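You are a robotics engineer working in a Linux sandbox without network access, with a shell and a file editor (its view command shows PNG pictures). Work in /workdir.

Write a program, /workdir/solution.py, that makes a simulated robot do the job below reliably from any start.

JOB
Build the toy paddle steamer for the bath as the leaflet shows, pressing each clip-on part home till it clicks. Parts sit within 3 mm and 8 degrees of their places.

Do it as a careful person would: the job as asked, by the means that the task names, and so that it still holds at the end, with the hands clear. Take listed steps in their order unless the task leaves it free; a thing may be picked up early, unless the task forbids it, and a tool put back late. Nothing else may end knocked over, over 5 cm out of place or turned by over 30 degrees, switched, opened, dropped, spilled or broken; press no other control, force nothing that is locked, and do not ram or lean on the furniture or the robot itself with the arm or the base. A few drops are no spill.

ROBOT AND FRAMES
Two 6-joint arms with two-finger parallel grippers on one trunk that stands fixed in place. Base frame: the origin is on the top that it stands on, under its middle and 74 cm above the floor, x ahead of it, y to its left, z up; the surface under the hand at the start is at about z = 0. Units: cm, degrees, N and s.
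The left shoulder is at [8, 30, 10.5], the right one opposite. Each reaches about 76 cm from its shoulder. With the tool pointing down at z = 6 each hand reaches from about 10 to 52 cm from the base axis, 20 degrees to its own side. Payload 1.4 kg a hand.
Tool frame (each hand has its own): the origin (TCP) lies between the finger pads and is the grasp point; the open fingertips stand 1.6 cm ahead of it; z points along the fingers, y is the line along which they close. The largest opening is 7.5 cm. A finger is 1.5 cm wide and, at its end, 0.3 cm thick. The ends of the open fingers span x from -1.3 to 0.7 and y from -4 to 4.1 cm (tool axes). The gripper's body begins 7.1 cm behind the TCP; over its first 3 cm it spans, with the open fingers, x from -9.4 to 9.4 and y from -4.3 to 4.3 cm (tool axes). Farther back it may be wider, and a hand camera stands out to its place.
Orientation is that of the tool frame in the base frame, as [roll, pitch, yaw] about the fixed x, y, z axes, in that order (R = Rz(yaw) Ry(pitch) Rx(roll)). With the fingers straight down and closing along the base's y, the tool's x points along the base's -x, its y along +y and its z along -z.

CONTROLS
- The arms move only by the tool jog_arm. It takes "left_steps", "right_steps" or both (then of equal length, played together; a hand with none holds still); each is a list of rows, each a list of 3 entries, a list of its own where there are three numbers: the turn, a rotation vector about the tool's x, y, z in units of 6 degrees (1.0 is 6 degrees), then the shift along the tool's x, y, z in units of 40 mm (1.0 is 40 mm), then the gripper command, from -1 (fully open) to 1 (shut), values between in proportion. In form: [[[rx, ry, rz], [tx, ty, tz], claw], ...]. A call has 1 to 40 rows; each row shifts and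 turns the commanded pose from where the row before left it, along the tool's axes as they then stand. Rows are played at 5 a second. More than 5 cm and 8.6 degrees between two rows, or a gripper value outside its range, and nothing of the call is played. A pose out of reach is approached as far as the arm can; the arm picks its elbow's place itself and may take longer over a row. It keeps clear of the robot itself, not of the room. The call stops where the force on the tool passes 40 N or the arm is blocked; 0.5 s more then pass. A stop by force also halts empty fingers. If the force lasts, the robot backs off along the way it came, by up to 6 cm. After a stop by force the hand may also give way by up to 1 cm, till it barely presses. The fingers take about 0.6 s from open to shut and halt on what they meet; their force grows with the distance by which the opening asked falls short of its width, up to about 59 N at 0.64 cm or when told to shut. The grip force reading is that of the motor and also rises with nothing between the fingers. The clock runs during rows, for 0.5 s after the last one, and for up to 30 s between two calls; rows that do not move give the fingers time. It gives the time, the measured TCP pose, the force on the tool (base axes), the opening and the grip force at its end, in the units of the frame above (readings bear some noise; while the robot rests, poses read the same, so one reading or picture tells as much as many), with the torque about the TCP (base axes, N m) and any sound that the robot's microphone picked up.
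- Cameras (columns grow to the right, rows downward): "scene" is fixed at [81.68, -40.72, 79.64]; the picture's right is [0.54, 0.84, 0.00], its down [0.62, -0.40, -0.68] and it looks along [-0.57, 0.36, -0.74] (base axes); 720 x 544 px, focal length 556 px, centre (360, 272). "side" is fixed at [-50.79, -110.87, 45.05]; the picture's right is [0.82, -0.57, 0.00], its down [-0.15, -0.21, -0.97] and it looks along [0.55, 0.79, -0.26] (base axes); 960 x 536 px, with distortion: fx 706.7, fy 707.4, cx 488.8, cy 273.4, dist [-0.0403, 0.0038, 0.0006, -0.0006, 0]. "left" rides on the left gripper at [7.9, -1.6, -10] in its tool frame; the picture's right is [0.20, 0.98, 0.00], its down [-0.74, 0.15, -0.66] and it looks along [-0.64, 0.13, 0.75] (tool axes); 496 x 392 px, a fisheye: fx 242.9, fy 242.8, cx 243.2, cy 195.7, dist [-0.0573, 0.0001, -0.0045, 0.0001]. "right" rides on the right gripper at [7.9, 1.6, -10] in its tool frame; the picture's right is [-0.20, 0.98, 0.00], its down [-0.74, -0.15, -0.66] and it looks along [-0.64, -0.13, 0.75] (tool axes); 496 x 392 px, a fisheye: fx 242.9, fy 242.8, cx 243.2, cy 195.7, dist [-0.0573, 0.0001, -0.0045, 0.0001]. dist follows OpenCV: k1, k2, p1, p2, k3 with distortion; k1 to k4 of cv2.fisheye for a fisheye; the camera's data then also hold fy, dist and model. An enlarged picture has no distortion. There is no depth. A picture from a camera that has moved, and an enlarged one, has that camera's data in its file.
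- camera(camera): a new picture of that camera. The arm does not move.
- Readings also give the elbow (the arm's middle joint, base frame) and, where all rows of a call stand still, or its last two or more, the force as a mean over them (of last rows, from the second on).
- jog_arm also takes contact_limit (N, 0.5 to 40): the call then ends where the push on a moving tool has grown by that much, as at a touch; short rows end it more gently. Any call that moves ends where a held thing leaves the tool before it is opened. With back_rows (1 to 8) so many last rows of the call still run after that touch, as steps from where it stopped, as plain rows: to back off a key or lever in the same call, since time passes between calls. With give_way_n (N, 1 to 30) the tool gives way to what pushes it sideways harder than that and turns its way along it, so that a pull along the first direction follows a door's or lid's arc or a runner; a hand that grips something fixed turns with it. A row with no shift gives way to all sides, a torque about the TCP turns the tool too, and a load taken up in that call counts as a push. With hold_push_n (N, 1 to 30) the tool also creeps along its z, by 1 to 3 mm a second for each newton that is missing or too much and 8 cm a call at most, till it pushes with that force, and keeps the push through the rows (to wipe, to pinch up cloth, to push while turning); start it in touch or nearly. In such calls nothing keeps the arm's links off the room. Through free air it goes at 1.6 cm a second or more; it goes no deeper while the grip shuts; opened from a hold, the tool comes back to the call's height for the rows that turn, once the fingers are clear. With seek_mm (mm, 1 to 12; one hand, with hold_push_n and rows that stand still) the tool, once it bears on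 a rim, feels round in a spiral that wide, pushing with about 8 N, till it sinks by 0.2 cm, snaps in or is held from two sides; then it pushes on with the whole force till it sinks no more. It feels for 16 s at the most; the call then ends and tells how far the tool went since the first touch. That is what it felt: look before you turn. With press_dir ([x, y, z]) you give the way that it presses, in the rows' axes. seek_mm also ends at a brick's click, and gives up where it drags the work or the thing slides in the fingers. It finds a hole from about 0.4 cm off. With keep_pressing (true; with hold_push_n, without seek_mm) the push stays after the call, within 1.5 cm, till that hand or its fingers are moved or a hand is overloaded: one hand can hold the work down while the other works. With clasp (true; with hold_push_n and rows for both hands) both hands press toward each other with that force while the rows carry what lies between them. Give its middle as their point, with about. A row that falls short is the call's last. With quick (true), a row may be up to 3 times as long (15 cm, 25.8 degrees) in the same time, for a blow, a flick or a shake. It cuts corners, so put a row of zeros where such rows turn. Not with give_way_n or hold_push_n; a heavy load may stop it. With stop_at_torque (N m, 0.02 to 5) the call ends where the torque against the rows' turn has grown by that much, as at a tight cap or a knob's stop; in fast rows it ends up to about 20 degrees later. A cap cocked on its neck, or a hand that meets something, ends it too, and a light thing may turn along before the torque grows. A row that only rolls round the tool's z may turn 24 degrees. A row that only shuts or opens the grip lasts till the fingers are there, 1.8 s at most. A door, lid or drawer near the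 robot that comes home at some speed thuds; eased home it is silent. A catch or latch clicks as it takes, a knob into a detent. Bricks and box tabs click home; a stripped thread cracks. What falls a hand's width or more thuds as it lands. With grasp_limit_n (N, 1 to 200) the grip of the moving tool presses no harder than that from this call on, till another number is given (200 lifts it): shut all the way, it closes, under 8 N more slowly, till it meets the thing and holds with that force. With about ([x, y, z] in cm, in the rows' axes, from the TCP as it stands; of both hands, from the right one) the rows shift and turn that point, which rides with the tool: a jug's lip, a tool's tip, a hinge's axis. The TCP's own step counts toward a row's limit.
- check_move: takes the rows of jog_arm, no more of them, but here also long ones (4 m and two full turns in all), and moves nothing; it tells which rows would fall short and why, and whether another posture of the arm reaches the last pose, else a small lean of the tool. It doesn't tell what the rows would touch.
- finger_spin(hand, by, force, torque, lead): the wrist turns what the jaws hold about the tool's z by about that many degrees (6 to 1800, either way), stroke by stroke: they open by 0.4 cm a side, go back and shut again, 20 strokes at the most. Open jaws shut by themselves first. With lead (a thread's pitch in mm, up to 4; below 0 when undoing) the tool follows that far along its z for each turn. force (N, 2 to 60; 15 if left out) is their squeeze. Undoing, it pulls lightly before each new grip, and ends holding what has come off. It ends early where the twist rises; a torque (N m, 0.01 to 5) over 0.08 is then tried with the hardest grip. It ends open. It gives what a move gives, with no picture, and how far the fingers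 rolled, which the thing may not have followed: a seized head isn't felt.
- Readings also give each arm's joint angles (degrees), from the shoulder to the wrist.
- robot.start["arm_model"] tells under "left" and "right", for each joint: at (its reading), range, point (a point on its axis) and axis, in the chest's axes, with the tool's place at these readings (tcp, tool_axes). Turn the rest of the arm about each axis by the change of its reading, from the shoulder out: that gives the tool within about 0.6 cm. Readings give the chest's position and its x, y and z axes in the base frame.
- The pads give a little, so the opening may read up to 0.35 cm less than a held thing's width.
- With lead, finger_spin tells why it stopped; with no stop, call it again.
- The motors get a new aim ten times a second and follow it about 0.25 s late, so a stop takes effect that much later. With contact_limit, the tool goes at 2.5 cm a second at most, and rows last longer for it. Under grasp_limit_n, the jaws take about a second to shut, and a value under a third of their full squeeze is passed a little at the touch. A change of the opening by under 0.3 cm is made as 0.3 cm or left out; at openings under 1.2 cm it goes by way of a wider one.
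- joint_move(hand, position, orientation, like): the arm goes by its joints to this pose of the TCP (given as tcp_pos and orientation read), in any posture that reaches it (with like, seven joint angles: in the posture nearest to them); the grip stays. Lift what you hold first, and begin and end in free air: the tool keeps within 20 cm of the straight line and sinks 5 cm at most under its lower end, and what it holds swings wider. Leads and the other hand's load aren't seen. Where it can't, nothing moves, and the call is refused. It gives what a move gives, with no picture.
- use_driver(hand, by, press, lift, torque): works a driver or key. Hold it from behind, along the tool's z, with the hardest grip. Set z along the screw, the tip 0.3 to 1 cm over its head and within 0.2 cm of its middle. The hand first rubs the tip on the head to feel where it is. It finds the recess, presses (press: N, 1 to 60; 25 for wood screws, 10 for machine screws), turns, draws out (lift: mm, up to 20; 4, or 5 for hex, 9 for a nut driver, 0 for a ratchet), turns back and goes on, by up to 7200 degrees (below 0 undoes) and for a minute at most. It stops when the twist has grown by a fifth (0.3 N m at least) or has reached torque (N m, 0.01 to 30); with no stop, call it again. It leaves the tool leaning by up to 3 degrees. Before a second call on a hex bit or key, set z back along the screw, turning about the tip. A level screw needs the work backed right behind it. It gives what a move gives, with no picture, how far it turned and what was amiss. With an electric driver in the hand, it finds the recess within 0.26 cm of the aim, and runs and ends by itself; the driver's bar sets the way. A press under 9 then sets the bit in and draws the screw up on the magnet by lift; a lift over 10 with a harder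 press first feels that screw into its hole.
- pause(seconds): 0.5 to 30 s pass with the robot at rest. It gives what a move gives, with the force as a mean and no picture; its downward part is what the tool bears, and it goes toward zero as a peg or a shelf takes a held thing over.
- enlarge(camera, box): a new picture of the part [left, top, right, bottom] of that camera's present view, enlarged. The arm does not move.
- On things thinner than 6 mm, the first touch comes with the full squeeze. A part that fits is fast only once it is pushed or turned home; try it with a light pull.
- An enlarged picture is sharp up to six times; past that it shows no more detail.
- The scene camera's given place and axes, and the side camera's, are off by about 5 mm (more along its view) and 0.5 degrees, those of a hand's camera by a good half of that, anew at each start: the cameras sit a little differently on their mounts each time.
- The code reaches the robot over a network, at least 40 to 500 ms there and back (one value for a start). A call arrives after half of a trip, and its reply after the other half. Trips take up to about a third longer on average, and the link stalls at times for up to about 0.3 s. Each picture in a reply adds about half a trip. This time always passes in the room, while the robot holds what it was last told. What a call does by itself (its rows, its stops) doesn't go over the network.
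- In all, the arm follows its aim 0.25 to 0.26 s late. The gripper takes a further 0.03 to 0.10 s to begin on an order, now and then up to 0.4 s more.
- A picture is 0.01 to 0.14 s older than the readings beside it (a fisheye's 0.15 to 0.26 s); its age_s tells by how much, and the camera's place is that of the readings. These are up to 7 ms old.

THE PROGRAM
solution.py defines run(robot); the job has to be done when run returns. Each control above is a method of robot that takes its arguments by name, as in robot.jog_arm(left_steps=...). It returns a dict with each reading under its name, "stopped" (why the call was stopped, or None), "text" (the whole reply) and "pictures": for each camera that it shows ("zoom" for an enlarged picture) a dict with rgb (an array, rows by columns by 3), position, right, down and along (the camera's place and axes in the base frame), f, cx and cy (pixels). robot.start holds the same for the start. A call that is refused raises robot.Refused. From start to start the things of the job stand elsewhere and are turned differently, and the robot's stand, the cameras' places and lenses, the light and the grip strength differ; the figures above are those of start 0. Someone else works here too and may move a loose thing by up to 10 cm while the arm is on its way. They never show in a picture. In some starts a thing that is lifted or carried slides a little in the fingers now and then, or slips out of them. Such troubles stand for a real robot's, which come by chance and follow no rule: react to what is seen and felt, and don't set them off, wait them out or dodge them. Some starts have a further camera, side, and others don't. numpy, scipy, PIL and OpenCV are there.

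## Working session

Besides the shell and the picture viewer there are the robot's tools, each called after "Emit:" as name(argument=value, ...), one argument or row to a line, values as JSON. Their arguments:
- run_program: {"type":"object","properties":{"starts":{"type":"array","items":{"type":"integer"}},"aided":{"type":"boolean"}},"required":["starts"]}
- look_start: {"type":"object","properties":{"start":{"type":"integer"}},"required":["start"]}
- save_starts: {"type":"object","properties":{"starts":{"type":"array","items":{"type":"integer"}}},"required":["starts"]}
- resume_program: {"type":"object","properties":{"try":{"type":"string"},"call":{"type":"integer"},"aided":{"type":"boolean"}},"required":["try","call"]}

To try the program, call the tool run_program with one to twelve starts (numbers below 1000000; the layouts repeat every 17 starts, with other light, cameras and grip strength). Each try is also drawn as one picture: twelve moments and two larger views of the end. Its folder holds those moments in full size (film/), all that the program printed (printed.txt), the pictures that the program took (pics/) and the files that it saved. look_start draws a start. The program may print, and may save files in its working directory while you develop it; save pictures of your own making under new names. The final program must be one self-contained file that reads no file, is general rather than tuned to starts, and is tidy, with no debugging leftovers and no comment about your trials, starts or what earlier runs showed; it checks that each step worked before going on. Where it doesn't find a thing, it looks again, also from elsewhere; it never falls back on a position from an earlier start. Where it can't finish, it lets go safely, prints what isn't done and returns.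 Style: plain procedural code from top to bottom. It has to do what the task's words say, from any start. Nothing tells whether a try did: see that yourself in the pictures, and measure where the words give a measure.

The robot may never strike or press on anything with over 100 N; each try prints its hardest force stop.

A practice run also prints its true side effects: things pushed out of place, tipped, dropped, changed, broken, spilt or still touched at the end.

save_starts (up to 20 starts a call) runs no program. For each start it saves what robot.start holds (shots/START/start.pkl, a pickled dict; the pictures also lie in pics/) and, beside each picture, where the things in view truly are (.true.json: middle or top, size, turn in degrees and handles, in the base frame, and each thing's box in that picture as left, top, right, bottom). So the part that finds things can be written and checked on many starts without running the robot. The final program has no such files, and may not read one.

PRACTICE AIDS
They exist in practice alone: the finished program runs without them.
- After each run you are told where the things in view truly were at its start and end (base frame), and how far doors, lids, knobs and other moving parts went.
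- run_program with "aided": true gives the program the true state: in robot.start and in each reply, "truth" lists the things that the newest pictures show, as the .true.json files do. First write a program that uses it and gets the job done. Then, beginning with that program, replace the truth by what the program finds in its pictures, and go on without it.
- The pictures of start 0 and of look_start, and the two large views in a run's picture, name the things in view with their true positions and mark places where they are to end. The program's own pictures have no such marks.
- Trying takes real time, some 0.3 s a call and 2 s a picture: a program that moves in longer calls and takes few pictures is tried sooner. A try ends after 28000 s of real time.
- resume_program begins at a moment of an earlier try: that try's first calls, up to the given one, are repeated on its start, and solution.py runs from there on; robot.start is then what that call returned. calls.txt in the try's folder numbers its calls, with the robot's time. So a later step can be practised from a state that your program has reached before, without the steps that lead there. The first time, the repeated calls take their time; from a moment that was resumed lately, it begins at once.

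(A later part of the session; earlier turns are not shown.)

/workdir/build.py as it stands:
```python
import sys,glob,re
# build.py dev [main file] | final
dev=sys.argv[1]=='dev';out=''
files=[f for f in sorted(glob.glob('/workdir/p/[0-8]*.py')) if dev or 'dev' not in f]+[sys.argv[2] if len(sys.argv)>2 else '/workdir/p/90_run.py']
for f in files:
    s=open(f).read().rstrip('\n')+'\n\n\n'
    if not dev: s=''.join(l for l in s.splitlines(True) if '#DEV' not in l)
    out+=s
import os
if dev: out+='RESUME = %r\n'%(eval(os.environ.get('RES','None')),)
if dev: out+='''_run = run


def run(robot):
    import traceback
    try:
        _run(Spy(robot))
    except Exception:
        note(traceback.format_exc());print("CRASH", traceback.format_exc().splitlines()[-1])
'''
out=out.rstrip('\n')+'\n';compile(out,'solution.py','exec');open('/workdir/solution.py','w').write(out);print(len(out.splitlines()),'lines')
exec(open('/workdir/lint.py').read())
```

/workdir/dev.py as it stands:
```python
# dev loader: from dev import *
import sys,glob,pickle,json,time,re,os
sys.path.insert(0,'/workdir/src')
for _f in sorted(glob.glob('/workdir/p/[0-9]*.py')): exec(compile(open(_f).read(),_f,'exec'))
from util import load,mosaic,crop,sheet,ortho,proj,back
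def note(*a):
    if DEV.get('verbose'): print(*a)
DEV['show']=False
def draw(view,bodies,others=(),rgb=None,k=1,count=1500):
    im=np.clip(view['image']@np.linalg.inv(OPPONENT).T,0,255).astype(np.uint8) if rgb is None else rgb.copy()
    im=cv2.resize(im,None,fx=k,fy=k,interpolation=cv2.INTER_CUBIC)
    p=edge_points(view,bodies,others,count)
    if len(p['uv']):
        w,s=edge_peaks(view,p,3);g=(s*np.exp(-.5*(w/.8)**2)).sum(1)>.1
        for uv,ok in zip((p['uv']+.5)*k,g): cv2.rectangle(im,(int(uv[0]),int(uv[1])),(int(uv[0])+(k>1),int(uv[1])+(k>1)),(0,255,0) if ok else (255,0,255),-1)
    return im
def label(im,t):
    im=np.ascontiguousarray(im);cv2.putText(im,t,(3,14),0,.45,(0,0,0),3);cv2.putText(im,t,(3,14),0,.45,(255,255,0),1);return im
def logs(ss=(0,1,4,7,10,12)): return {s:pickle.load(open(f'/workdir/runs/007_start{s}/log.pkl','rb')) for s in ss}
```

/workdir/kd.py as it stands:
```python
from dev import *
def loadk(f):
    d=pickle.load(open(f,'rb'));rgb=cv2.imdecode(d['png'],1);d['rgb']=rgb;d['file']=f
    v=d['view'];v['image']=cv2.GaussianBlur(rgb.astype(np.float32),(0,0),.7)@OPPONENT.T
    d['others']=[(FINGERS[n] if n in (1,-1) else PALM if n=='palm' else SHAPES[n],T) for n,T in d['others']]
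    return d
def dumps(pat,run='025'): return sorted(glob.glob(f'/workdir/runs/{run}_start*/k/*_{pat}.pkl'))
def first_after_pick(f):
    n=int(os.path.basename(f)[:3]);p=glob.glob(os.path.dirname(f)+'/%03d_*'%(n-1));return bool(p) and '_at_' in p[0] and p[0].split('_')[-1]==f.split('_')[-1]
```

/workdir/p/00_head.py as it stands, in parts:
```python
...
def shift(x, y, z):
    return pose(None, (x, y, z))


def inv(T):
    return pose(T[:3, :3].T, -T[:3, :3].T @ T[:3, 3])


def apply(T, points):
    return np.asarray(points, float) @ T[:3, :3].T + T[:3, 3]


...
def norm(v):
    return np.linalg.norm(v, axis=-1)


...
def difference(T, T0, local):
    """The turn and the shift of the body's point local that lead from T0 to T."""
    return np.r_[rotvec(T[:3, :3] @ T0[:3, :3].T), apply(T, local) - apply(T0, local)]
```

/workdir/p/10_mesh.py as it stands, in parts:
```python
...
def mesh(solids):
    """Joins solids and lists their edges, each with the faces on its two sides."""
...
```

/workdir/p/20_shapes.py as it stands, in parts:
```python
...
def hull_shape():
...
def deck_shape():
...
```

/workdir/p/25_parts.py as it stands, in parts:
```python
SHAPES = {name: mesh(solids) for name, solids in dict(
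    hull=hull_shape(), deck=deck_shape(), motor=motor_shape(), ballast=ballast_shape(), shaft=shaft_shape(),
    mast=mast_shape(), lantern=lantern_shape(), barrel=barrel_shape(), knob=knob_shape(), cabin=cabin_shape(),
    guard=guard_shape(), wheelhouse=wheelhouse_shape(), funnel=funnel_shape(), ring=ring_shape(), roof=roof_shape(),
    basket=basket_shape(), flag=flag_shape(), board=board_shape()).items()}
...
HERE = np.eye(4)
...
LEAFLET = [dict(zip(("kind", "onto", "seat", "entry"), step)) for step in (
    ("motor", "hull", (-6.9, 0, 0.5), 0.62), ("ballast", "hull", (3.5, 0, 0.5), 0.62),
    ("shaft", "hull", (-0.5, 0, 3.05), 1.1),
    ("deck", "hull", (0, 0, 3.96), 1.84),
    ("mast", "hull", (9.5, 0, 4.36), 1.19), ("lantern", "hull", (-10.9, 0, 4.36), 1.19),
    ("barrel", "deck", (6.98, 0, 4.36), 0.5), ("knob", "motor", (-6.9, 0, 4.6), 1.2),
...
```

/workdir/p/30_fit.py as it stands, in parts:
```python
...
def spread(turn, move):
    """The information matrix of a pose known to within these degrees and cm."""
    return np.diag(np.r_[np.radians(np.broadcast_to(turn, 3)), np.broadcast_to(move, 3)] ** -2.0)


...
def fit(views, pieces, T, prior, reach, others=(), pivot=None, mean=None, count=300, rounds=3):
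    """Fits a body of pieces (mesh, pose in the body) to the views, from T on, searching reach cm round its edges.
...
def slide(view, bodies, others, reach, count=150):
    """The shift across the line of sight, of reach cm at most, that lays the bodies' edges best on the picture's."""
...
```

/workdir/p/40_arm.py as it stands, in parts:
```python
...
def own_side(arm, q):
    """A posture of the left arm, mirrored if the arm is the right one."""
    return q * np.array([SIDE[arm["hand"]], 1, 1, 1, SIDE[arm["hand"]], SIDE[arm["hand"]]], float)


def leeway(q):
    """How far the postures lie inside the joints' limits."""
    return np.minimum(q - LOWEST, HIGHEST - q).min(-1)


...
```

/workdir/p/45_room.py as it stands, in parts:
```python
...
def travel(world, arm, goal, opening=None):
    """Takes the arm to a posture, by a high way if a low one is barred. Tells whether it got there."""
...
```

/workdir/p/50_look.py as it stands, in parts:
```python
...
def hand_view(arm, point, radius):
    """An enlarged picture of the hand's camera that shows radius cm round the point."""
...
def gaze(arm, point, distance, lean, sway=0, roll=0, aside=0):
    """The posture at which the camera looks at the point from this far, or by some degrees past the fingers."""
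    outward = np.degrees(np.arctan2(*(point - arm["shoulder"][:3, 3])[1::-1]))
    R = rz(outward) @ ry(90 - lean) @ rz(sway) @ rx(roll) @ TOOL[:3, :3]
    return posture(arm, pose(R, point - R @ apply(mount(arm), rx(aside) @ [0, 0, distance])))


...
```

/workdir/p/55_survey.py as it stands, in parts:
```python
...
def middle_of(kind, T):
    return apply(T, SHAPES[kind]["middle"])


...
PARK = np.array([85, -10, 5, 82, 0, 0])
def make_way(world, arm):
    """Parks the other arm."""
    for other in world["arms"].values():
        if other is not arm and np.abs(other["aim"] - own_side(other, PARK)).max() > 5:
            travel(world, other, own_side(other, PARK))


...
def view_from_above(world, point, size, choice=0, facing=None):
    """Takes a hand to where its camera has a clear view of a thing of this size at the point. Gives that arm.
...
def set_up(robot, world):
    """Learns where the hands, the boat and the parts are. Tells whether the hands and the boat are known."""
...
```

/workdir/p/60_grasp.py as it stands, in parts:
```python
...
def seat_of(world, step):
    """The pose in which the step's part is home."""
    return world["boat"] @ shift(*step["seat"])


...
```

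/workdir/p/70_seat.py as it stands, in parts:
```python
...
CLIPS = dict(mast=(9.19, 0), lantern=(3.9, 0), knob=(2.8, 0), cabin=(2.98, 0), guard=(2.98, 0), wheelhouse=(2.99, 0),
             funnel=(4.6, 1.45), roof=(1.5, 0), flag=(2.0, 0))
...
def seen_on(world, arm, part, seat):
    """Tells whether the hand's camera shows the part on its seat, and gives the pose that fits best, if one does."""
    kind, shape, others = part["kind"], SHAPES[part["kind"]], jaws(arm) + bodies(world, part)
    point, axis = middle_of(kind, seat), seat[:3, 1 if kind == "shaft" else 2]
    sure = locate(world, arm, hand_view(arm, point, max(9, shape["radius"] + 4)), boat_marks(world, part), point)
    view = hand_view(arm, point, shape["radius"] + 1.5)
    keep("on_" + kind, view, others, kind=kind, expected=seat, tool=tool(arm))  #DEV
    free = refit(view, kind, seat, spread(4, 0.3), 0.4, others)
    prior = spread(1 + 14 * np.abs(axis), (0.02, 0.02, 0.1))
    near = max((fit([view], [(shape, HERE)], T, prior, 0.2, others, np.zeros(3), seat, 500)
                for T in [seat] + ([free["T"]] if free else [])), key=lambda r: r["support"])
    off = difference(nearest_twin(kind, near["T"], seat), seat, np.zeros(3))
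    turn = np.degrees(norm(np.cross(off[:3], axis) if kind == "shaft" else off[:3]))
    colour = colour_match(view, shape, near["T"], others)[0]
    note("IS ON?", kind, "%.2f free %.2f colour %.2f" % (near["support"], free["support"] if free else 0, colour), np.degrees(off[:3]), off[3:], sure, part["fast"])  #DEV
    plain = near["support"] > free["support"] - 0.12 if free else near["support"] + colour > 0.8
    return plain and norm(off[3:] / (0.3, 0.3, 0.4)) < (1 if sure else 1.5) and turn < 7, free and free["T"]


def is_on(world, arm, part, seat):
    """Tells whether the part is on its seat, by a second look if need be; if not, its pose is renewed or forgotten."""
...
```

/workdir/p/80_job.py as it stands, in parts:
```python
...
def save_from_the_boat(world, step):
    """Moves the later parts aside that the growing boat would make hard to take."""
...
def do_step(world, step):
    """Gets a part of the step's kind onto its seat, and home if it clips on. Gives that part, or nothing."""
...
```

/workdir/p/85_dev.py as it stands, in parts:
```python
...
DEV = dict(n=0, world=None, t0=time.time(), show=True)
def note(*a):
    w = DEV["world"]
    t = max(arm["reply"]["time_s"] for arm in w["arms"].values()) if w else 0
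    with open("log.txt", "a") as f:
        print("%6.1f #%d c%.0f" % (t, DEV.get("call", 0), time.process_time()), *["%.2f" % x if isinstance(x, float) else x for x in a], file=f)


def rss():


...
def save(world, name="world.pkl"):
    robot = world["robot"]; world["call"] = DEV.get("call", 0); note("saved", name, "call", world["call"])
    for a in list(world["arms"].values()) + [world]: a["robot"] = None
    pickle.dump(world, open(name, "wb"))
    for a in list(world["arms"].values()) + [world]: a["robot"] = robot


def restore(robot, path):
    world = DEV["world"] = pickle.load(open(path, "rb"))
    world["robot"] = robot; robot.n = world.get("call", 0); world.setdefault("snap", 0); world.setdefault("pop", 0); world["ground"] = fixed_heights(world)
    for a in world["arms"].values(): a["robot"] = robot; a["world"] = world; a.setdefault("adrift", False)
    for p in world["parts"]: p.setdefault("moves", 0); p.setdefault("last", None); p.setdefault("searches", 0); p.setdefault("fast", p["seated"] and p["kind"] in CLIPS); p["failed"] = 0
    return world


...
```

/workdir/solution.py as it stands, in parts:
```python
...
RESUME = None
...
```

```bash
cd /workdir; cat > t40.py <<'EOF'
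from kd import *
sol=deck_shape();body=mesh(sol[:-3]);holes=[mesh([s]) for s in sol[-3:]]
hs=hull_shape();pins=[mesh([s]) for s in hs[-10:-8]];hb=mesh(hs[:-10])
def sub_fit(v,shape,T,others,r=.2,z=.001):
    res=fit([v],[(shape,HERE)],T,spread(.001,(.3,.3,z)),r,others,count=300,rounds=4)
    return (inv(T)@res['T'])[:2,3],res['support'],res['points']
for pat in ('at_deck','hand_deck','on_deck'):
  for f in dumps(pat,'029')+dumps(pat,'025'):
    d=loadk(f);v=d['view'];o=[b for b in d['others']]
    S=shift(*slide(v,[(SHAPES['deck'],d['expected'])],o,.8))@d['expected']
    r=fit([v],[(body,HERE)],S,spread(3,.5),.3,o,count=600,rounds=4)
    if r['support']<.7: continue
    T=r['T'];out=''
    if pat!='on_deck':
        for h in holes:
            x,s,n=sub_fit(v,h,T,[b for b in o if b[0] is not SHAPES['hull']]);out+=' %s(%.1f)'%(x,s) if n>8 and s>.6 else ' -'
    else:
        for h in pins:
            x,s,n=sub_fit(v,h,T@shift(0,0,-3.96),[(body,T)]+o[:3]);out+=' %s(%.1f)'%(x,s) if n>8 and s>.6 else ' -'
    eye=apply(inv(T),v['T'][:3,3])
    print(f.split('runs/')[1][:30],'%.2f'%r['support'],np.round(eye),out, difference(T,d['expected'],np.zeros(3))[3:]@T[:3,:3])
EOF
python t40.py | awk 'NR%2==0 || /on_deck/' | cut -c1-170 | head -70
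```

```text
029_start1/k/041_at_deck.pkl 0.83 [10. -2. 13.]  - - [ 0.01 -0.  ](0.9) [-0.02  0.    0.07]
029_start6/k/035_at_deck.pkl 0.83 [-7.  1. 16.]  [-0.  0.](0.9) [-0.  0.](0.9) - [0.24 0.09 0.03]
029_start6/k/056_at_deck.pkl 0.81 [-6.  1. 15.]  [ 0. -0.](0.9) [-0. -0.](0.9) - [0.11 0.05 0.12]
029_start6/k/058_at_deck.pkl 0.82 [-3.  1. 16.]  [-0.01  0.  ](0.9) [-0.03 -0.  ](0.9) - [-0.11  0.02  0.08]
029_start8/k/092_at_deck.pkl 0.81 [11. -2. 11.]  - - [ 0.01 -0.01](0.9) [-0.03 -0.01  0.01]
029_start9/k/039_at_deck.pkl 0.83 [-7.  1. 14.]  [-0.    0.01](0.9) [0.   0.02](0.9) - [ 0.05 -0.06  0.05]
025_start1/k/039_at_deck.pkl 0.84 [11. -2. 13.]  - - [ 0.01 -0.  ](0.9) [ 0.07 -0.02  0.09]
025_start1/k/041_at_deck.pkl 0.83 [10. -2. 11.]  - - [ 0.   -0.01](0.9) [ 0.04  0.06 -0.05]
025_start10/k/047_at_deck.pkl 0.83 [-8.  2. 14.]  [-0.    0.01](0.9) [-0.01  0.01](0.9) - [-0.1  -0.09 -0.08]
025_start4/k/037_at_deck.pkl 0.84 [10. -2. 14.]  - - [ 0.02 -0.01](0.9) [-0.07 -0.09  0.06]
025_start7/k/037_at_deck.pkl 0.83 [11. -2. 13.]  - - [ 0.01 -0.  ](0.9) [-0.01 -0.12  0.1 ]
025_start9/k/021_at_deck.pkl 0.83 [-7.  1. 16.]  [-0.  0.](0.9) [-0.01  0.01](0.9) - [ 0.11  0.08 -0.02]
029_start1/k/043_hand_deck.pkl 0.83 [10. -1. 10.]  - - [ 0.01 -0.01](0.9) [-0.05 -0.03  0.06]
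029_start1/k/045_hand_deck.pkl 0.83 [10. -1.  9.]  - - [ 0. -0.](0.9) [-0.    0.01 -0.01]
029_start1/k/047_hand_deck.pkl 0.80 [10. -1.  9.]  - - [0.01 0.01](0.6) [-0.    0.01  0.  ]
029_start6/k/037_hand_deck.pkl 0.83 [-7.  1. 13.]  [-0.01 -0.01](0.9) [ 0. -0.](0.8) - [-0.08  0.07 -0.03]
029_start6/k/039_hand_deck.pkl 0.80 [-7.  1. 13.]  [ 0.02 -0.01](0.9) [-0.   -0.01](0.7) - [-0.02 -0.01  0.03]
029_start6/k/041_hand_deck.pkl 0.81 [-7.  1. 13.]  [ 0.02 -0.02](0.9) [ 0.03 -0.  ](0.9) - [-0.02  0.    0.03]
029_start6/k/043_hand_deck.pkl 0.78 [-6.  1. 13.]  [0.03 0.  ](0.9) [0.02 0.03](0.9) - [-0.09 -0.01  0.05]
029_start6/k/045_hand_deck.pkl 0.81 [-6.  1. 13.]  [ 0.01 -0.01](0.9) [-0.01  0.  ](0.7) - [-0.02 -0.02  0.02]
029_start6/k/047_hand_deck.pkl 0.79 [-6.  1. 13.]  [0.01 0.  ](0.9) [0.01 0.03](0.9) - [-0.08 -0.    0.04]
029_start6/k/049_hand_deck.pkl 0.81 [-6.  1. 13.]  [ 0.02 -0.01](0.9) [-0.02  0.  ](0.9) - [-0.01 -0.01  0.02]
029_start6/k/051_hand_deck.pkl 0.81 [-6.  1. 13.]  [ 0.01 -0.01](0.9) [-0.03 -0.  ](0.9) - [ 0.   -0.    0.01]
029_start6/k/053_hand_deck.pkl 0.75 [-5.  1. 14.]  [-0.01 -0.01](0.8) [-0.01  0.02](0.9) - [ 0.15  0.02 -0.03]
029_start6/k/055_hand_deck.pkl 0.83 [-6.  1. 13.]  [-0.01 -0.01](0.9) [ 0.01 -0.01](0.9) - [-0.01  0.   -0.04]
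029_start6/k/060_hand_deck.pkl 0.77 [-3.  2. 15.]  [ 0.02 -0.02](0.8) [ 0.02 -0.01](0.8) - [-0.01 -0.01  0.13]
029_start6/k/062_hand_deck.pkl 0.80 [-3.  1. 15.]  [-0.06 -0.01](0.9) [ 0.02 -0.01](0.9) - [0.   0.   0.08]
029_start8/k/094_hand_deck.pkl 0.84 [10. -2. 10.]  - - [ 0.02 -0.01](0.9) [ 0.01  0.01 -0.09]
029_start8/k/096_hand_deck.pkl 0.84 [11. -2. 10.]  - - [ 0.01 -0.  ](0.9) [0.01 0.   0.  ]
029_start8/k/098_hand_deck.pkl 0.83 [11. -2. 10.]  - - [0.02 0.  ](0.6) [ 0.02 -0.01  0.01]
029_start9/k/041_hand_deck.pkl 0.84 [-7.  1. 12.]  [-0.01 -0.01](0.9) [-0.01 -0.01](0.9) - [-0.03 -0.    0.02]
029_start9/k/043_hand_deck.pkl 0.84 [-7.  1. 12.]  [-0.01 -0.01](0.9) [-0.02 -0.02](0.9) - [-0.01  0.01  0.03]
029_start9/k/045_hand_deck.pkl 0.82 [-6.  1. 13.]  [-0.01 -0.  ](0.7) [ 0.01 -0.  ](0.9) - [ 0.1  -0.01 -0.01]
025_start1/k/042_hand_deck.pkl 0.83 [10. -1. 10.]  - - [ 0.01 -0.  ](0.9) [ 0.01 -0.12 -0.05]
025_start1/k/044_hand_deck.pkl 0.80 [10. -1. 10.]  - - [ 0.01 -0.  ](0.9) [-0.02 -0.1  -0.01]
025_start10/k/049_hand_deck.pk 0.83 [-8.  2. 13.]  [ 0.   -0.01](0.9) [-0.   -0.02](0.8) - [-0.    0.03 -0.54]
025_start4/k/040_hand_deck.pkl 0.82 [10. -2. 11.]  - - [ 0.02 -0.01](0.9) [-0.01  0.06 -0.01]
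025_start7/k/039_hand_deck.pkl 0.81 [11. -1. 10.]  - - [ 0.01 -0.  ](0.9) [-0.04  0.01  0.05]
025_start7/k/041_hand_deck.pkl 0.80 [11. -1. 10.]  - - [ 0.01 -0.  ](0.9) [-0.    0.02  0.01]
025_start9/k/024_hand_deck.pkl 0.83 [-7.  1. 12.]  [-0.01 -0.01](0.9) [-0.01 -0.  ](0.9) - [-0.02 -0.02 -0.  ]
029_start1/k/049_on_deck.pkl 0.81 [10. -1. 11.]  - [-0.06 -0.04](0.7) [-0.16  0.19  0.08]
029_start6/k/063_on_deck.pkl 0.79 [-3.  2. 16.]  [0.05 0.06](0.9) - [ 0.04 -0.07 -0.17]
029_start8/k/099_on_deck.pkl 0.81 [11. -1. 11.]  - [ 0.02 -0.06](0.8) [-0.17  0.26  0.08]
029_start9/k/047_on_deck.pkl 0.83 [-6.  2. 14.]  [0.07 0.08](0.8) - [-0.41  0.03  0.06]
025_start1/k/045_on_deck.pkl 0.83 [10. -1. 12.]  - [ 0.01 -0.07](0.8) [-0.13  0.03  0.08]
025_start1/k/046_on_deck.pkl 0.79 [ 0. -8. 15.]  [ 0.13 -0.1 ](0.8) [0.17 0.22](0.8) [-0.12  0.1  -0.05]
025_start10/k/050_on_deck.pkl 0.82 [-8.  2. 15.]  [-0.07 -0.04](0.9) - [0.08 0.03 0.  ]
025_start10/k/051_on_deck.pkl 0.83 [-3. -8. 15.]  [-0.01 -0.08](0.9) [-0.03  0.1 ](0.8) [ 0.03  0.06 -0.01]
025_start4/k/042_on_deck.pkl 0.83 [ 9. -2. 13.]  [0.13 0.1 ](0.8) [ 0.   -0.12](0.7) [-0.04  0.03 -0.05]
025_start4/k/043_on_deck.pkl 0.81 [ 2. -9. 15.]  [ 0.23 -0.15](0.8) [-0.12 -0.13](0.8) [-0.07  0.06 -0.06]
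025_start7/k/042_on_deck.pkl 0.80 [11. -1. 12.]  - [ 0.04 -0.02](0.8) [-0.23  0.02  0.28]
025_start7/k/043_on_deck.pkl 0.82 [-7. -3. 17.]  [0.02 0.  ](0.8) - [-0.24 -0.01 -0.04]
025_start9/k/025_on_deck.pkl 0.83 [-7.  1. 14.]  [0.   0.01](0.8) [ 0.41 -0.06](0.9) [-0.16 -0.02  0.06]
025_start9/k/026_on_deck.pkl 0.79 [ 2. -9. 15.]  [-0.02 -0.02](0.8) [-0.05 -0.12](0.9) [-0.1   0.07 -0.09]
```

```bash
cd /workdir; cat >> p/80_job.py <<'EOF'
def due(world):
    """The leaflet's steps whose seats are still empty."""
    return [step for step in LEAFLET if not any(
        part["seated"] and part["kind"] == step["kind"] and norm((part["T"] - seat_of(world, step))[:3, 3]) < 1
        for part in world["parts"])]


def build(world):
    """Does the steps that are due in the leaflet's order, and stops at one that fails."""
    for step in due(world):
        k = LEAFLET.index(step)  #DEV
        if RESUME and not RESUME[1] <= k < RESUME[2]: continue  #DEV
        save(world, "w%02d%s.pkl" % (k, "b" * os.path.exists("w%02d.pkl" % k)))  #DEV
        note("STEP", k, step["kind"], "rss", rss())  #DEV
        if step["kind"] in ("motor", "cabin", "guard"):
            save_from_the_boat(world, step)
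        DEV["limit"] = DEV["call"] + 450 if "call" in DEV else 1e9  #DEV
        done = do_step(world, step)
        DEV["limit"] = 1e9  #DEV
        note("RESULT", step["kind"], bool(done), "fast", done and done["fast"], world["snap"], world["pop"])  #DEV
        if not done and step["kind"] not in ("deck", "mast", "cabin", "guard", "wheelhouse", "motor"): continue  #DEV
        if not done:
            return


def look_over(world):
    """Makes sure that the parts which only stand loose on the boat are still in their places."""
    note("STEP", 19, "look_over")  #DEV
    for part in world["parts"]:
        if part["seated"] and part["kind"] in ("barrel", "ring"):
            arm = view_from_above(world, middle_of(part["kind"], part["T"]), SHAPES[part["kind"]]["radius"])
            part["seated"] = is_on(world, arm, part, part["T"])
EOF
cat > p/90_run.py <<'EOF'
def run(robot):
    world = {}
    DEV["world"] = world; world["arms"] = {"left": dict(reply=robot.start)}  #DEV
    if RESUME: world = restore(robot, RESUME[0])  #DEV
    if not RESUME:  #DEV
      world["ok"] = set_up(robot, world)  #DEV
    if not world.get("ok", True):  #DEV
        print("Not done: the boat was not found, so nothing is built.")
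        return
    build(world)
    if not RESUME or RESUME[2] > 18:  #DEV
      look_over(world)  #DEV
    if len(due(world)) < 3:  #DEV
      build(world)  #DEV
    save(world, "w19.pkl")  #DEV
    portrait(world)  #DEV
    for arm in world["arms"].values():
        travel(world, arm, own_side(arm, PARK))
    for step in due(world):
        print(f"Not done: the {step['kind']} is not on the {step['onto']}.")
    for part in world["parts"]:
        if part["seated"] and part["kind"] in CLIPS and not part["fast"]:
            print(f"Not sure: the {part['kind']} is in its place, but did not click.")
EOF
cat >> p/85_dev.py <<'EOF'


def portrait(world):
    point = apply(world["boat"], [0, 0, 8])
    for arm in world["arms"].values():
        q = gaze(arm, point, 32, 48, 0, 0, 15)
        if leeway(q) > 0:
            make_way(world, arm); travel(world, arm, q, 0)
            view = hand_view(arm, point, 16)
            cv2.imwrite("end_%s.jpg" % arm["hand"], DEV["rgb"][:, :, ::-1])
EOF
sed -i '/no_such/d' p/90_run.py; python build.py dev; cat lint.py; tail -c 300 p/80_job.py | head -5; grep -n "^def due" -B4 p/80_job.py
```

```text
2774 lines
# undefined global names / unused top-level names in solution.py
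import ast,builtins,symtable,re
s=open('/workdir/solution.py').read();top=symtable.symtable(s,'s','exec')
G={x.get_name() for x in top.get_symbols() if x.is_assigned() or x.is_imported() or x.is_namespace()}|set(dir(builtins))
def walk(t):
    for x in t.get_symbols():
        if x.is_global() and x.is_referenced() and x.get_name() not in G: print('UNDEFINED',x.get_name(),'in',t.get_name())
    for c in t.get_children(): walk(c)
walk(top)
u=[n for n in G-set(dir(builtins)) if len(re.findall(r'\b'+n+r'\b',s))<2 and n!='run'];u and print('unused',u)
TEP", 19, "look_over")  #DEV
    for part in world["parts"]:
        if part["seated"] and part["kind"] in ("barrel", "ring"):
            arm = view_from_above(world, middle_of(part["kind"], part["T"]), SHAPES[part["kind"]]["radius"])
            part["seated"] = is_on(world, arm, part, part["T"])
123-            looks += 1
124-    return None
125-
126-
127:def due(world):
```

```bash
cd /workdir; mkdir -p x; sed 's/  #DEV//' p/90_run.py > x/dev_main.py; cat > p/90_run.py <<'EOF'
def run(robot):
    world = {}
    if not set_up(robot, world):
        print("Not done: the boat was not found, so nothing is built.")
        return
    build(world)
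    look_over(world)
    build(world)
    for arm in world["arms"].values():
        travel(world, arm, own_side(arm, PARK))
    for step in due(world):
        print(f"Not done: the {step['kind']} is not on the {step['onto']}.")
    for part in world["parts"]:
        if part["seated"] and part["kind"] in CLIPS and not part["fast"]:
            print(f"Not sure: the {part['kind']} is in its place, but did not click.")
EOF
sed -i "s#else '/workdir/p/90_run.py'\]#else '/workdir/x/dev_main.py' if dev else '/workdir/p/90_run.py']#" build.py; python build.py final; python build.py dev; rm -f STOP
```

```text
2605 lines
2774 lines
```

Emit:
run_program(
  starts=[0,2,3,5,8,12],
)

```text
start 0: the program ran to its end; ended at 1699 s after 1253 calls; force stops 0; side effects: none; picture: runs/030_start0/film.png
truly, at the start (base frame, cm): ballast weight middle [45.0, 27.9, 2.1], turned 72.0 degrees; clockwork motor middle [39.2, 23.4, 3.6], turned 88.0 degrees; paddle shaft middle [38.4, 13.4, 3.5], turned -90.0 degrees; boat deck middle [16.9, -7.8, 1.9], turned -97.0 degrees; life ring middle [15.2, 23.1, 0.4], turned 155.0 degrees; life ring middle [19.9, 8.4, 1.3], turned 30.0 degrees; cargo barrel middle [38.0, 33.7, 0.8], turned 1.0 degrees; lookout basket middle [10.6, 14.1, 0.8], turned -42.0 degrees; winding knob middle [34.3, 22.8, 1.5], turned 138.0 degrees; boat cabin middle [40.0, -31.1, 2.9], turned -90.0 degrees; paddle guard middle [26.4, -29.5, 2.4], turned -90.0 degrees; boat funnel middle [43.5, -23.3, 1.9], turned 44.0 degrees; paddle guard middle [20.5, -36.0, 2.1], turned 71.0 degrees; boat funnel middle [45.8, -36.0, 1.8], turned -117.0 degrees; wheelhouse middle [24.9, -49.4, 1.3], turned 92.0 degrees; wheelhouse roof middle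 [31.4, -46.8, 1.4], turned -131.0 degrees
truly, at the end (base frame, cm): ballast weight middle [37.5, -10.9, 2.6], turned 0.0 degrees; clockwork motor middle [37.4, -0.6, 4.1], turned 90.0 degrees; paddle shaft middle [37.3, -7.0, 4.0], turned -90.0 degrees; boat deck middle [37.5, -7.5, 5.7], turned -90.0 degrees; life ring middle [32.0, -7.1, 7.8], turned 101.0 degrees; life ring middle [43.0, -7.0, 7.8], turned 148.0 degrees; cargo barrel middle [37.4, -14.5, 6.6], turned -43.0 degrees; lookout basket middle [37.5, -17.0, 11.6], turned -119.0 degrees; winding knob middle [37.4, -0.6, 7.1], turned 91.0 degrees; boat cabin middle [37.5, -7.9, 7.3], turned -90.0 degrees; paddle guard middle [43.0, -7.0, 6.8], turned -90.0 degrees; boat funnel middle [37.5, -4.6, 10.6], turned 133.0 degrees; paddle guard middle [32.0, -7.0, 6.8], turned 90.0 degrees; boat funnel middle [37.5, -7.6, 10.6], turned 128.0 degrees; wheelhouse middle [37.4, -11.0, 9.8], turned 90.0 degrees; wheelhouse roof middle [37.4, -11.0, 11.5], turned 38.0 degrees
Not done: the ballast is not on the hull.

start 2: the program ran to its end; ended at 108 s after 86 calls; force stops 0; side effects: none; picture: runs/030_start2/film.png
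truly, at the start (base frame, cm): ballast weight middle [36.2, 13.4, 2.1], turned -67.0 degrees; clockwork motor middle [46.0, 23.6, 3.2], turned -37.0 degrees; paddle shaft middle [43.4, 3.4, 3.5], turned -90.0 degrees; boat deck middle [28.6, -17.5, 2.5], turned -90.0 degrees; life ring middle [21.0, 18.2, 1.1], turned -104.0 degrees; life ring middle [22.3, 3.1, 1.3], turned -160.0 degrees; cargo barrel middle [45.8, 10.8, 2.2], turned -62.0 degrees; lookout basket middle [29.6, -1.3, 1.7], turned -46.0 degrees; winding knob middle [52.4, 8.8, 0.8], turned -38.0 degrees; boat cabin middle [47.2, -43.9, 2.9], turned 7.0 degrees; paddle guard middle [31.8, -42.2, 2.1], turned 51.0 degrees; boat funnel middle [40.8, -32.7, 1.9], turned 82.0 degrees; paddle guard middle [21.3, -41.9, 2.1], turned 146.0 degrees; boat funnel middle [38.9, -46.9, 1.9], turned 19.0 degrees; wheelhouse middle [50.8, -53.3, 2.4], turned 91.0 degrees; wheelhouse roof middle [37.4, -55.2, 1.7], turned 143.0 degrees
truly, at the end (base frame, cm): ballast weight middle [36.2, 13.4, 2.1], turned -67.0 degrees; clockwork motor middle [46.0, 23.6, 3.2], turned -37.0 degrees; paddle shaft middle [43.4, 3.4, 3.5], turned -90.0 degrees; boat deck middle [29.3, -27.9, 2.3], turned -57.0 degrees; life ring middle [21.0, 18.2, 1.1], turned -104.0 degrees; life ring middle [22.3, 3.1, 1.3], turned -160.0 degrees; cargo barrel middle [45.8, 10.8, 2.2], turned -62.0 degrees; lookout basket middle [29.6, -1.3, 1.7], turned -46.0 degrees; winding knob middle [52.4, 8.8, 0.8], turned -38.0 degrees; boat cabin middle [47.2, -43.9, 2.9], turned 7.0 degrees; paddle guard middle [31.8, -42.2, 2.1], turned 49.0 degrees; boat funnel middle [40.8, -32.7, 1.9], turned 82.0 degrees; paddle guard middle [21.3, -41.9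, 2.1], turned 146.0 degrees; boat funnel middle [38.9, -46.9, 1.9], turned 19.0 degrees; wheelhouse middle [50.8, -53.3, 2.4], turned 91.0 degrees; wheelhouse roof middle [37.4, -55.2, 1.7], turned 143.0 degrees
Not done: the boat was not found, so nothing is built.

start 3: the program ran to its end; ended at 1524 s after 1071 calls; force stops 0; side effects: none; picture: runs/030_start3/film.png
truly, at the start (base frame, cm): ballast weight middle [38.9, 33.0, 2.1], turned 57.0 degrees; clockwork motor middle [53.8, 27.6, 3.1], turned 14.0 degrees; paddle shaft middle [35.8, 14.9, 3.5], turned -98.0 degrees; boat deck middle [28.6, -2.5, 2.5], turned -90.0 degrees; life ring middle [31.0, 33.5, 1.3], turned -64.0 degrees; life ring middle [28.9, 26.5, 1.3], turned -120.0 degrees; cargo barrel middle [45.6, 21.9, 2.2], turned 139.0 degrees; lookout basket middle [15.4, 16.1, 0.8], turned -97.0 degrees; winding knob middle [43.9, 28.3, 1.5], turned 51.0 degrees; boat cabin middle [47.4, -25.0, 2.9], turned -90.0 degrees; paddle guard middle [31.4, -24.5, 2.4], turned -90.0 degrees; boat funnel middle [39.4, -22.0, 3.2], turned -90.0 degrees; paddle guard middle [23.9, -39.0, 2.1], turned 22.0 degrees; boat funnel middle [36.2, -34.1, 1.9], turned 70.0 degrees; wheelhouse middle [53.0, -26.6, 1.5], turned -176.0 degrees; wheelhouse roof middle [41.3, -36.4, 1.7], turned 101.0 degrees
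truly, at the end (base frame, cm): ballast weight middle [42.6, -6.0, 2.6], turned 91.0 degrees; clockwork motor middle [42.5, 4.4, 4.1], turned -90.0 degrees; paddle shaft middle [42.6, -2.0, 4.0], turned -89.0 degrees; boat deck middle [42.6, -2.5, 5.7], turned -90.0 degrees; life ring middle [37.1, -2.1, 7.8], turned -141.0 degrees; life ring middle [48.1, -2.1, 7.8], turned -179.0 degrees; cargo barrel middle [42.6, -9.5, 6.6], turned 123.0 degrees; lookout basket middle [42.6, -12.0, 11.6], turned -163.0 degrees; winding knob middle [42.5, 4.4, 7.1], turned 91.0 degrees; boat cabin middle [42.6, -2.9, 7.3], turned -90.0 degrees; paddle guard middle [48.1, -2.0, 6.8], turned -90.0 degrees; boat funnel middle [42.6, -2.6, 10.6], turned -40.0 degrees; paddle guard middle [37.1, -2.0, 6.8], turned 90.0 degrees; boat funnel middle [42.6, 0.4, 10.6], turned 127.0 degrees; wheelhouse middle [42.5, -6.0, 9.8], turned -90.0 degrees; wheelhouse roof middle [42.5, -6.0, 11.5], turned 114.0 degrees
Not done: the ballast is not on the hull.

start 5: the program ran to its end; ended at 976 s after 637 calls; force stops 0; side effects: none; picture: runs/030_start5/film.png
truly, at the start (base frame, cm): ballast weight middle [50.5, 44.9, 1.3], turned 90.0 degrees; clockwork motor middle [35.9, 37.5, 3.6], turned -28.0 degrees; paddle shaft middle [43.4, 23.4, 3.5], turned -90.0 degrees; boat deck middle [20.6, 2.1, 1.6], turned -169.0 degrees; life ring middle [29.9, 19.7, 1.3], turned -135.0 degrees; life ring middle [32.4, 45.9, 0.4], turned 63.0 degrees; cargo barrel middle [50.1, 34.2, 2.2], turned -108.0 degrees; lookout basket middle [19.9, 18.1, 0.8], turned 86.0 degrees; winding knob middle [43.3, 38.9, 1.5], turned 175.0 degrees; boat cabin middle [40.3, -23.6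, 2.9], turned -46.0 degrees; paddle guard middle [30.4, -11.8, 2.1], turned -173.0 degrees; boat funnel middle [41.2, -14.8, 1.9], turned 23.0 degrees; paddle guard middle [15.3, -14.1, 1.2], turned -172.0 degrees; boat funnel middle [34.3, -39.0, 1.0], turned -101.0 degrees; wheelhouse middle [52.8, -28.9, 1.5], turned 2.0 degrees; wheelhouse roof middle [44.0, -36.6, 1.5], turned 76.0 degrees
truly, at the end (base frame, cm): ballast weight middle [42.4, -0.9, 2.6], turned 0.0 degrees; clockwork motor middle [42.5, 9.3, 4.1], turned -90.0 degrees; paddle shaft middle [43.4, 23.4, 3.5], turned -90.0 degrees; boat deck middle [20.6, 2.1, 1.6], turned -169.0 degrees; life ring middle [29.9, 19.7, 1.3], turned -135.0 degrees; life ring middle [32.4, 45.9, 0.4], turned 63.0 degrees; cargo barrel middle [50.1, 34.2, 2.2], turned -108.0 degrees; lookout basket middle [19.9, 18.1, 0.8], turned 86.0 degrees; winding knob middle [43.3, 38.9, 1.5], turned 175.0 degrees; boat cabin middle [40.3, -23.6, 2.9], turned -46.0 degrees; paddle guard middle [30.4, -11.8, 2.1], turned -173.0 degrees; boat funnel middle [41.2, -14.8, 1.9], turned 23.0 degrees; paddle guard middle [15.3, -14.1, 1.2], turned -172.0 degrees; boat funnel middle [34.3, -39.0, 1.0], turned -101.0 degrees; wheelhouse middle [52.8, -28.9, 1.5], turned 2.0 degrees; wheelhouse roof middle [44.0, -36.6, 1.4], turned 76.0 degrees
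CRASH RuntimeError: dev limit

start 8: the program ran to its end; ended at 1962 s after 1442 calls; force stops 0; side effects: none; picture: runs/030_start8/film.png
truly, at the start (base frame, cm): ballast weight middle [44.3, 24.9, 2.1], turned 60.0 degrees; clockwork motor middle [53.8, 25.0, 2.7], turned -103.0 degrees; paddle shaft middle [43.4, 13.4, 3.5], turned -90.0 degrees; boat deck middle [22.1, -4.1, 1.7], turned 148.0 degrees; life ring middle [21.0, 6.4, 1.1], turned 143.0 degrees; life ring middle [28.1, 34.8, 0.4], turned 142.0 degrees; cargo barrel middle [39.9, 23.3, 2.2], turned -176.0 degrees; lookout basket middle [19.8, 31.3, 0.8], turned 180.0 degrees; winding knob middle [50.2, 34.2, 0.6], turned -30.0 degrees; boat cabin middle [37.4, -39.8, 2.9], turned 89.0 degrees; paddle guard middle [31.4, -29.5, 2.4], turned -90.0 degrees; boat funnel middle [39.4, -27.0, 3.2], turned -90.0 degrees; paddle guard middle [21.9, -24.2, 2.1], turned -66.0 degrees; boat funnel middle [36.5, -31.6, 1.9], turned -4.0 degrees; wheelhouse middle [50.0, -38.0, 2.4], turned 106.0 degrees; wheelhouse roof middle [50.0, -46.8, 1.4], turned 178.0 degrees
truly, at the end (base frame, cm): ballast weight middle [42.4, -11.0, 2.6], turned 1.0 degrees; clockwork motor middle [42.4, -0.7, 4.1], turned -90.0 degrees; paddle shaft middle [42.5, -7.1, 4.0], turned -90.0 degrees; boat deck middle [42.4, -7.5, 5.7], turned -90.0 degrees; life ring middle [47.9, -7.0, 7.8], turned 70.0 degrees; life ring middle [37.0, -7.1, 7.8], turned 51.0 degrees; cargo barrel middle [42.5, -14.5, 6.6], turned 77.0 degrees; lookout basket middle [42.5, -17.1, 11.6], turned -3.0 degrees; winding knob middle [42.4, -0.7, 7.1], turned 93.0 degrees; boat cabin middle [42.4, -7.9, 7.3],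 turned -89.0 degrees; paddle guard middle [47.9, -7.0, 6.8], turned -90.0 degrees; boat funnel middle [42.4, -7.6, 10.6], turned -41.0 degrees; paddle guard middle [36.9, -7.1, 6.8], turned -90.0 degrees; boat funnel middle [42.4, -4.6, 10.6], turned 173.0 degrees; wheelhouse middle [42.5, -11.0, 9.8], turned 91.0 degrees; wheelhouse roof middle [42.5, -11.0, 11.5], turned -16.0 degrees
Not done: the ballast is not on the hull.

start 12: the program ran to its end; ended at 3263 s after 2219 calls; force stops 2, the hardest at 45 N; side effects: none; picture: runs/030_start12/film.png
truly, at the start (base frame, cm): ballast weight middle [38.5, 43.2, 1.7], turned -149.0 degrees; clockwork motor middle [53.3, 30.3, 3.2], turned 139.0 degrees; paddle shaft middle [43.4, 23.4, 3.5], turned -90.0 degrees; boat deck middle [23.4, 7.6, 2.1], turned -6.0 degrees; life ring middle [20.0, 29.0, 0.4], turned -150.0 degrees; cargo barrel middle [34.5, 40.9, 2.2], turned 167.0 degrees; lookout basket middle [14.2, 19.9, 0.8], turned 7.0 degrees; winding knob middle [44.7, 31.5, 1.5], turned -117.0 degrees; boat cabin middle [49.9, -22.3, 2.9], turned -2.0 degrees; paddle guard middle [31.4, -19.5, 2.4], turned -90.0 degrees; boat funnel middle [39.2, -13.8, 1.9], turned 134.0 degrees; paddle guard middle [20.2, -18.8, 1.8], turned 43.0 degrees; boat funnel middle [35.6, -19.6, 1.9], turned 131.0 degrees; wheelhouse middle [41.1, -37.0, 2.1], turned -173.0 degrees; wheelhouse roof middle [48.4, -28.6, 1.7], turned -83.0 degrees; boat mast middle [32.4, -30.5, 5.5], turned -90.0 degrees
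truly, at the end (base frame, cm): ballast weight middle [50.6, -2.0, 3.3], turned 158.0 degrees; clockwork motor middle [54.8, 7.6, 4.3], turned 69.0 degrees; paddle shaft middle [52.5, 1.7, 4.5], turned -121.0 degrees; boat deck middle [52.7, 1.2, 6.2], turned -111.0 degrees; life ring middle [58.4, -0.5, 6.6], turned -167.0 degrees; life ring middle [48.6, 3.5, 9.7], turned 146.0 degrees; cargo barrel middle [32.1, -4.5, 1.8], turned -14.0 degrees; lookout basket middle [42.4, -7.2, 1.7], turned -55.0 degrees; winding knob middle [55.6, 7.4, 7.2], turned 67.0 degrees; boat cabin middle [53.0, 0.7, 7.7], turned -111.0 degrees; paddle guard middle [58.1, -0.4, 5.7], turned -111.0 degrees; boat funnel middle [55.1, 3.6, 10.8], turned 32.0 degrees; paddle guard middle [48.3, 3.6, 8.7], turned 69.0 degrees; boat funnel middle [54.0, 0.8, 10.9], turned 151.0 degrees; wheelhouse middle [52.6, -2.3, 10.2], turned -111.0 degrees; wheelhouse roof middle [42.2, -1.1, 1.7], turned -65.0 degrees
CRASH RuntimeError: dev limit
```

```bash
cd /workdir; python sm.py 030
```

```text
== 030_start0
   304 deck: P3 g m S m S m S on? OK
   478 lantern: P3 P4 g m S SNAP on? OK
   554 barrel: P5s g P2 g on? OK
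   643 knob: P8 g m S m SNAP on? OK
   868 guard: P6s P8 G! P8s g P2 g SNAP on? OK
   976 wheelhouse: P6s g P4s g P2 g SNAP on? OK
   1099 funnel: P8 P3 P8 P4 g m SNAP on? OK
   1283 ring: NP NP PUSH P5 g on? OK
   1379 roof: P3 g on? PRESS SNAP on? OK
   1460 basket: P2 oor oor BLK P3 g on? OK
   1524 flag: P14s P14s g on? P3 g SNAP on? OK
   1633 look_over: on? on? on?
   1670 ballast: NP NP NP NP NP NP FAIL
== 030_start2
== 030_start3
   266 deck: P4 g m on? OK
   500 knob: P12s P12s P12s P12s g P8 g m S SNAP on? OK
   737 guard: P7s g P2 g SNAP on? OK
   922 funnel: P4 g m SNAP on? OK
   984 ring: P6 P6 g on? on? OK
   1058 ring: P4 SLIP g on? OK
   1238 flag: P16s P16s g PB P16s P16s g P12s P12s g on? on? P3 g SNAP on? OK
   1462 look_over: on? on? on?
   1495 ballast: NP NP NP NP NP NP FAIL
== 030_start5
   214 ballast: P8s LOST-ball P8s P4 LOST-ball NP NP SLIP cut P6s g P3 g CRASH
== 030_start8
   159 ballast: P5 g PB P3 g m on? OK
   309 deck: P4 g m S on? on? OK
   565 knob: P11s P11s g P9 g SNAP on? OK
   776 guard: P9s g P6s G! P6s g P2 g SNAP on? OK
   1006 funnel: P4 g m S SNAP on? OK
   1077 ring: P4 P7 SLIP g on? OK
   1172 roof: P3 g m S m S m S m S m PB P3 g m S m PB P4 g SNAP on? OK
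   1496 basket: P5s g P3 g on? OK
   1587 flag: P13s P13s g PB LOST-flag P13s P13s P16s P16s g P13s P13s P16s P16s g P12s P12s g on? on? P3 g m SNAP S on? OK
   1918 look_over: on? on? on?
   1936 ballast: NP NP NP NP NP NP FAIL
== 030_start12
   214 motor: P3 g m on? OK
   266 ballast: P6s LOST-ball P3 g m on? OK
   385 deck: P4 g m S on? OK
   596 knob: P9s g on? P2 g SNAP on? OK
   686 cabin: P4s g P2 g SNAP on? OK
   778 guard: P7 P5 BLK P7 P6 g SNAP on? OK
   860 guard: P6s g P2 g SNAP on? OK
   1057 funnel: P6s g P3 g m SNAP on? OK
   1165 ring: P4 P4 SLIP g on? OK
   1215 ring: NP NP PUSH P5 g on? OK
   1298 roof: P4 g m PB P5 g m S m PB STOP@1478 STOP@1480 cut P6 g on? on? LOST-roof NP NP NP NP NP NP FAIL
   1942 basket: P4 g on? on? LOST-bask NP NP NP NP NP NP FAIL
   2540 flag: P17s P17s g P13s P13s g THUD on? on? LOST-flag oor cut NP NP CRASH
```

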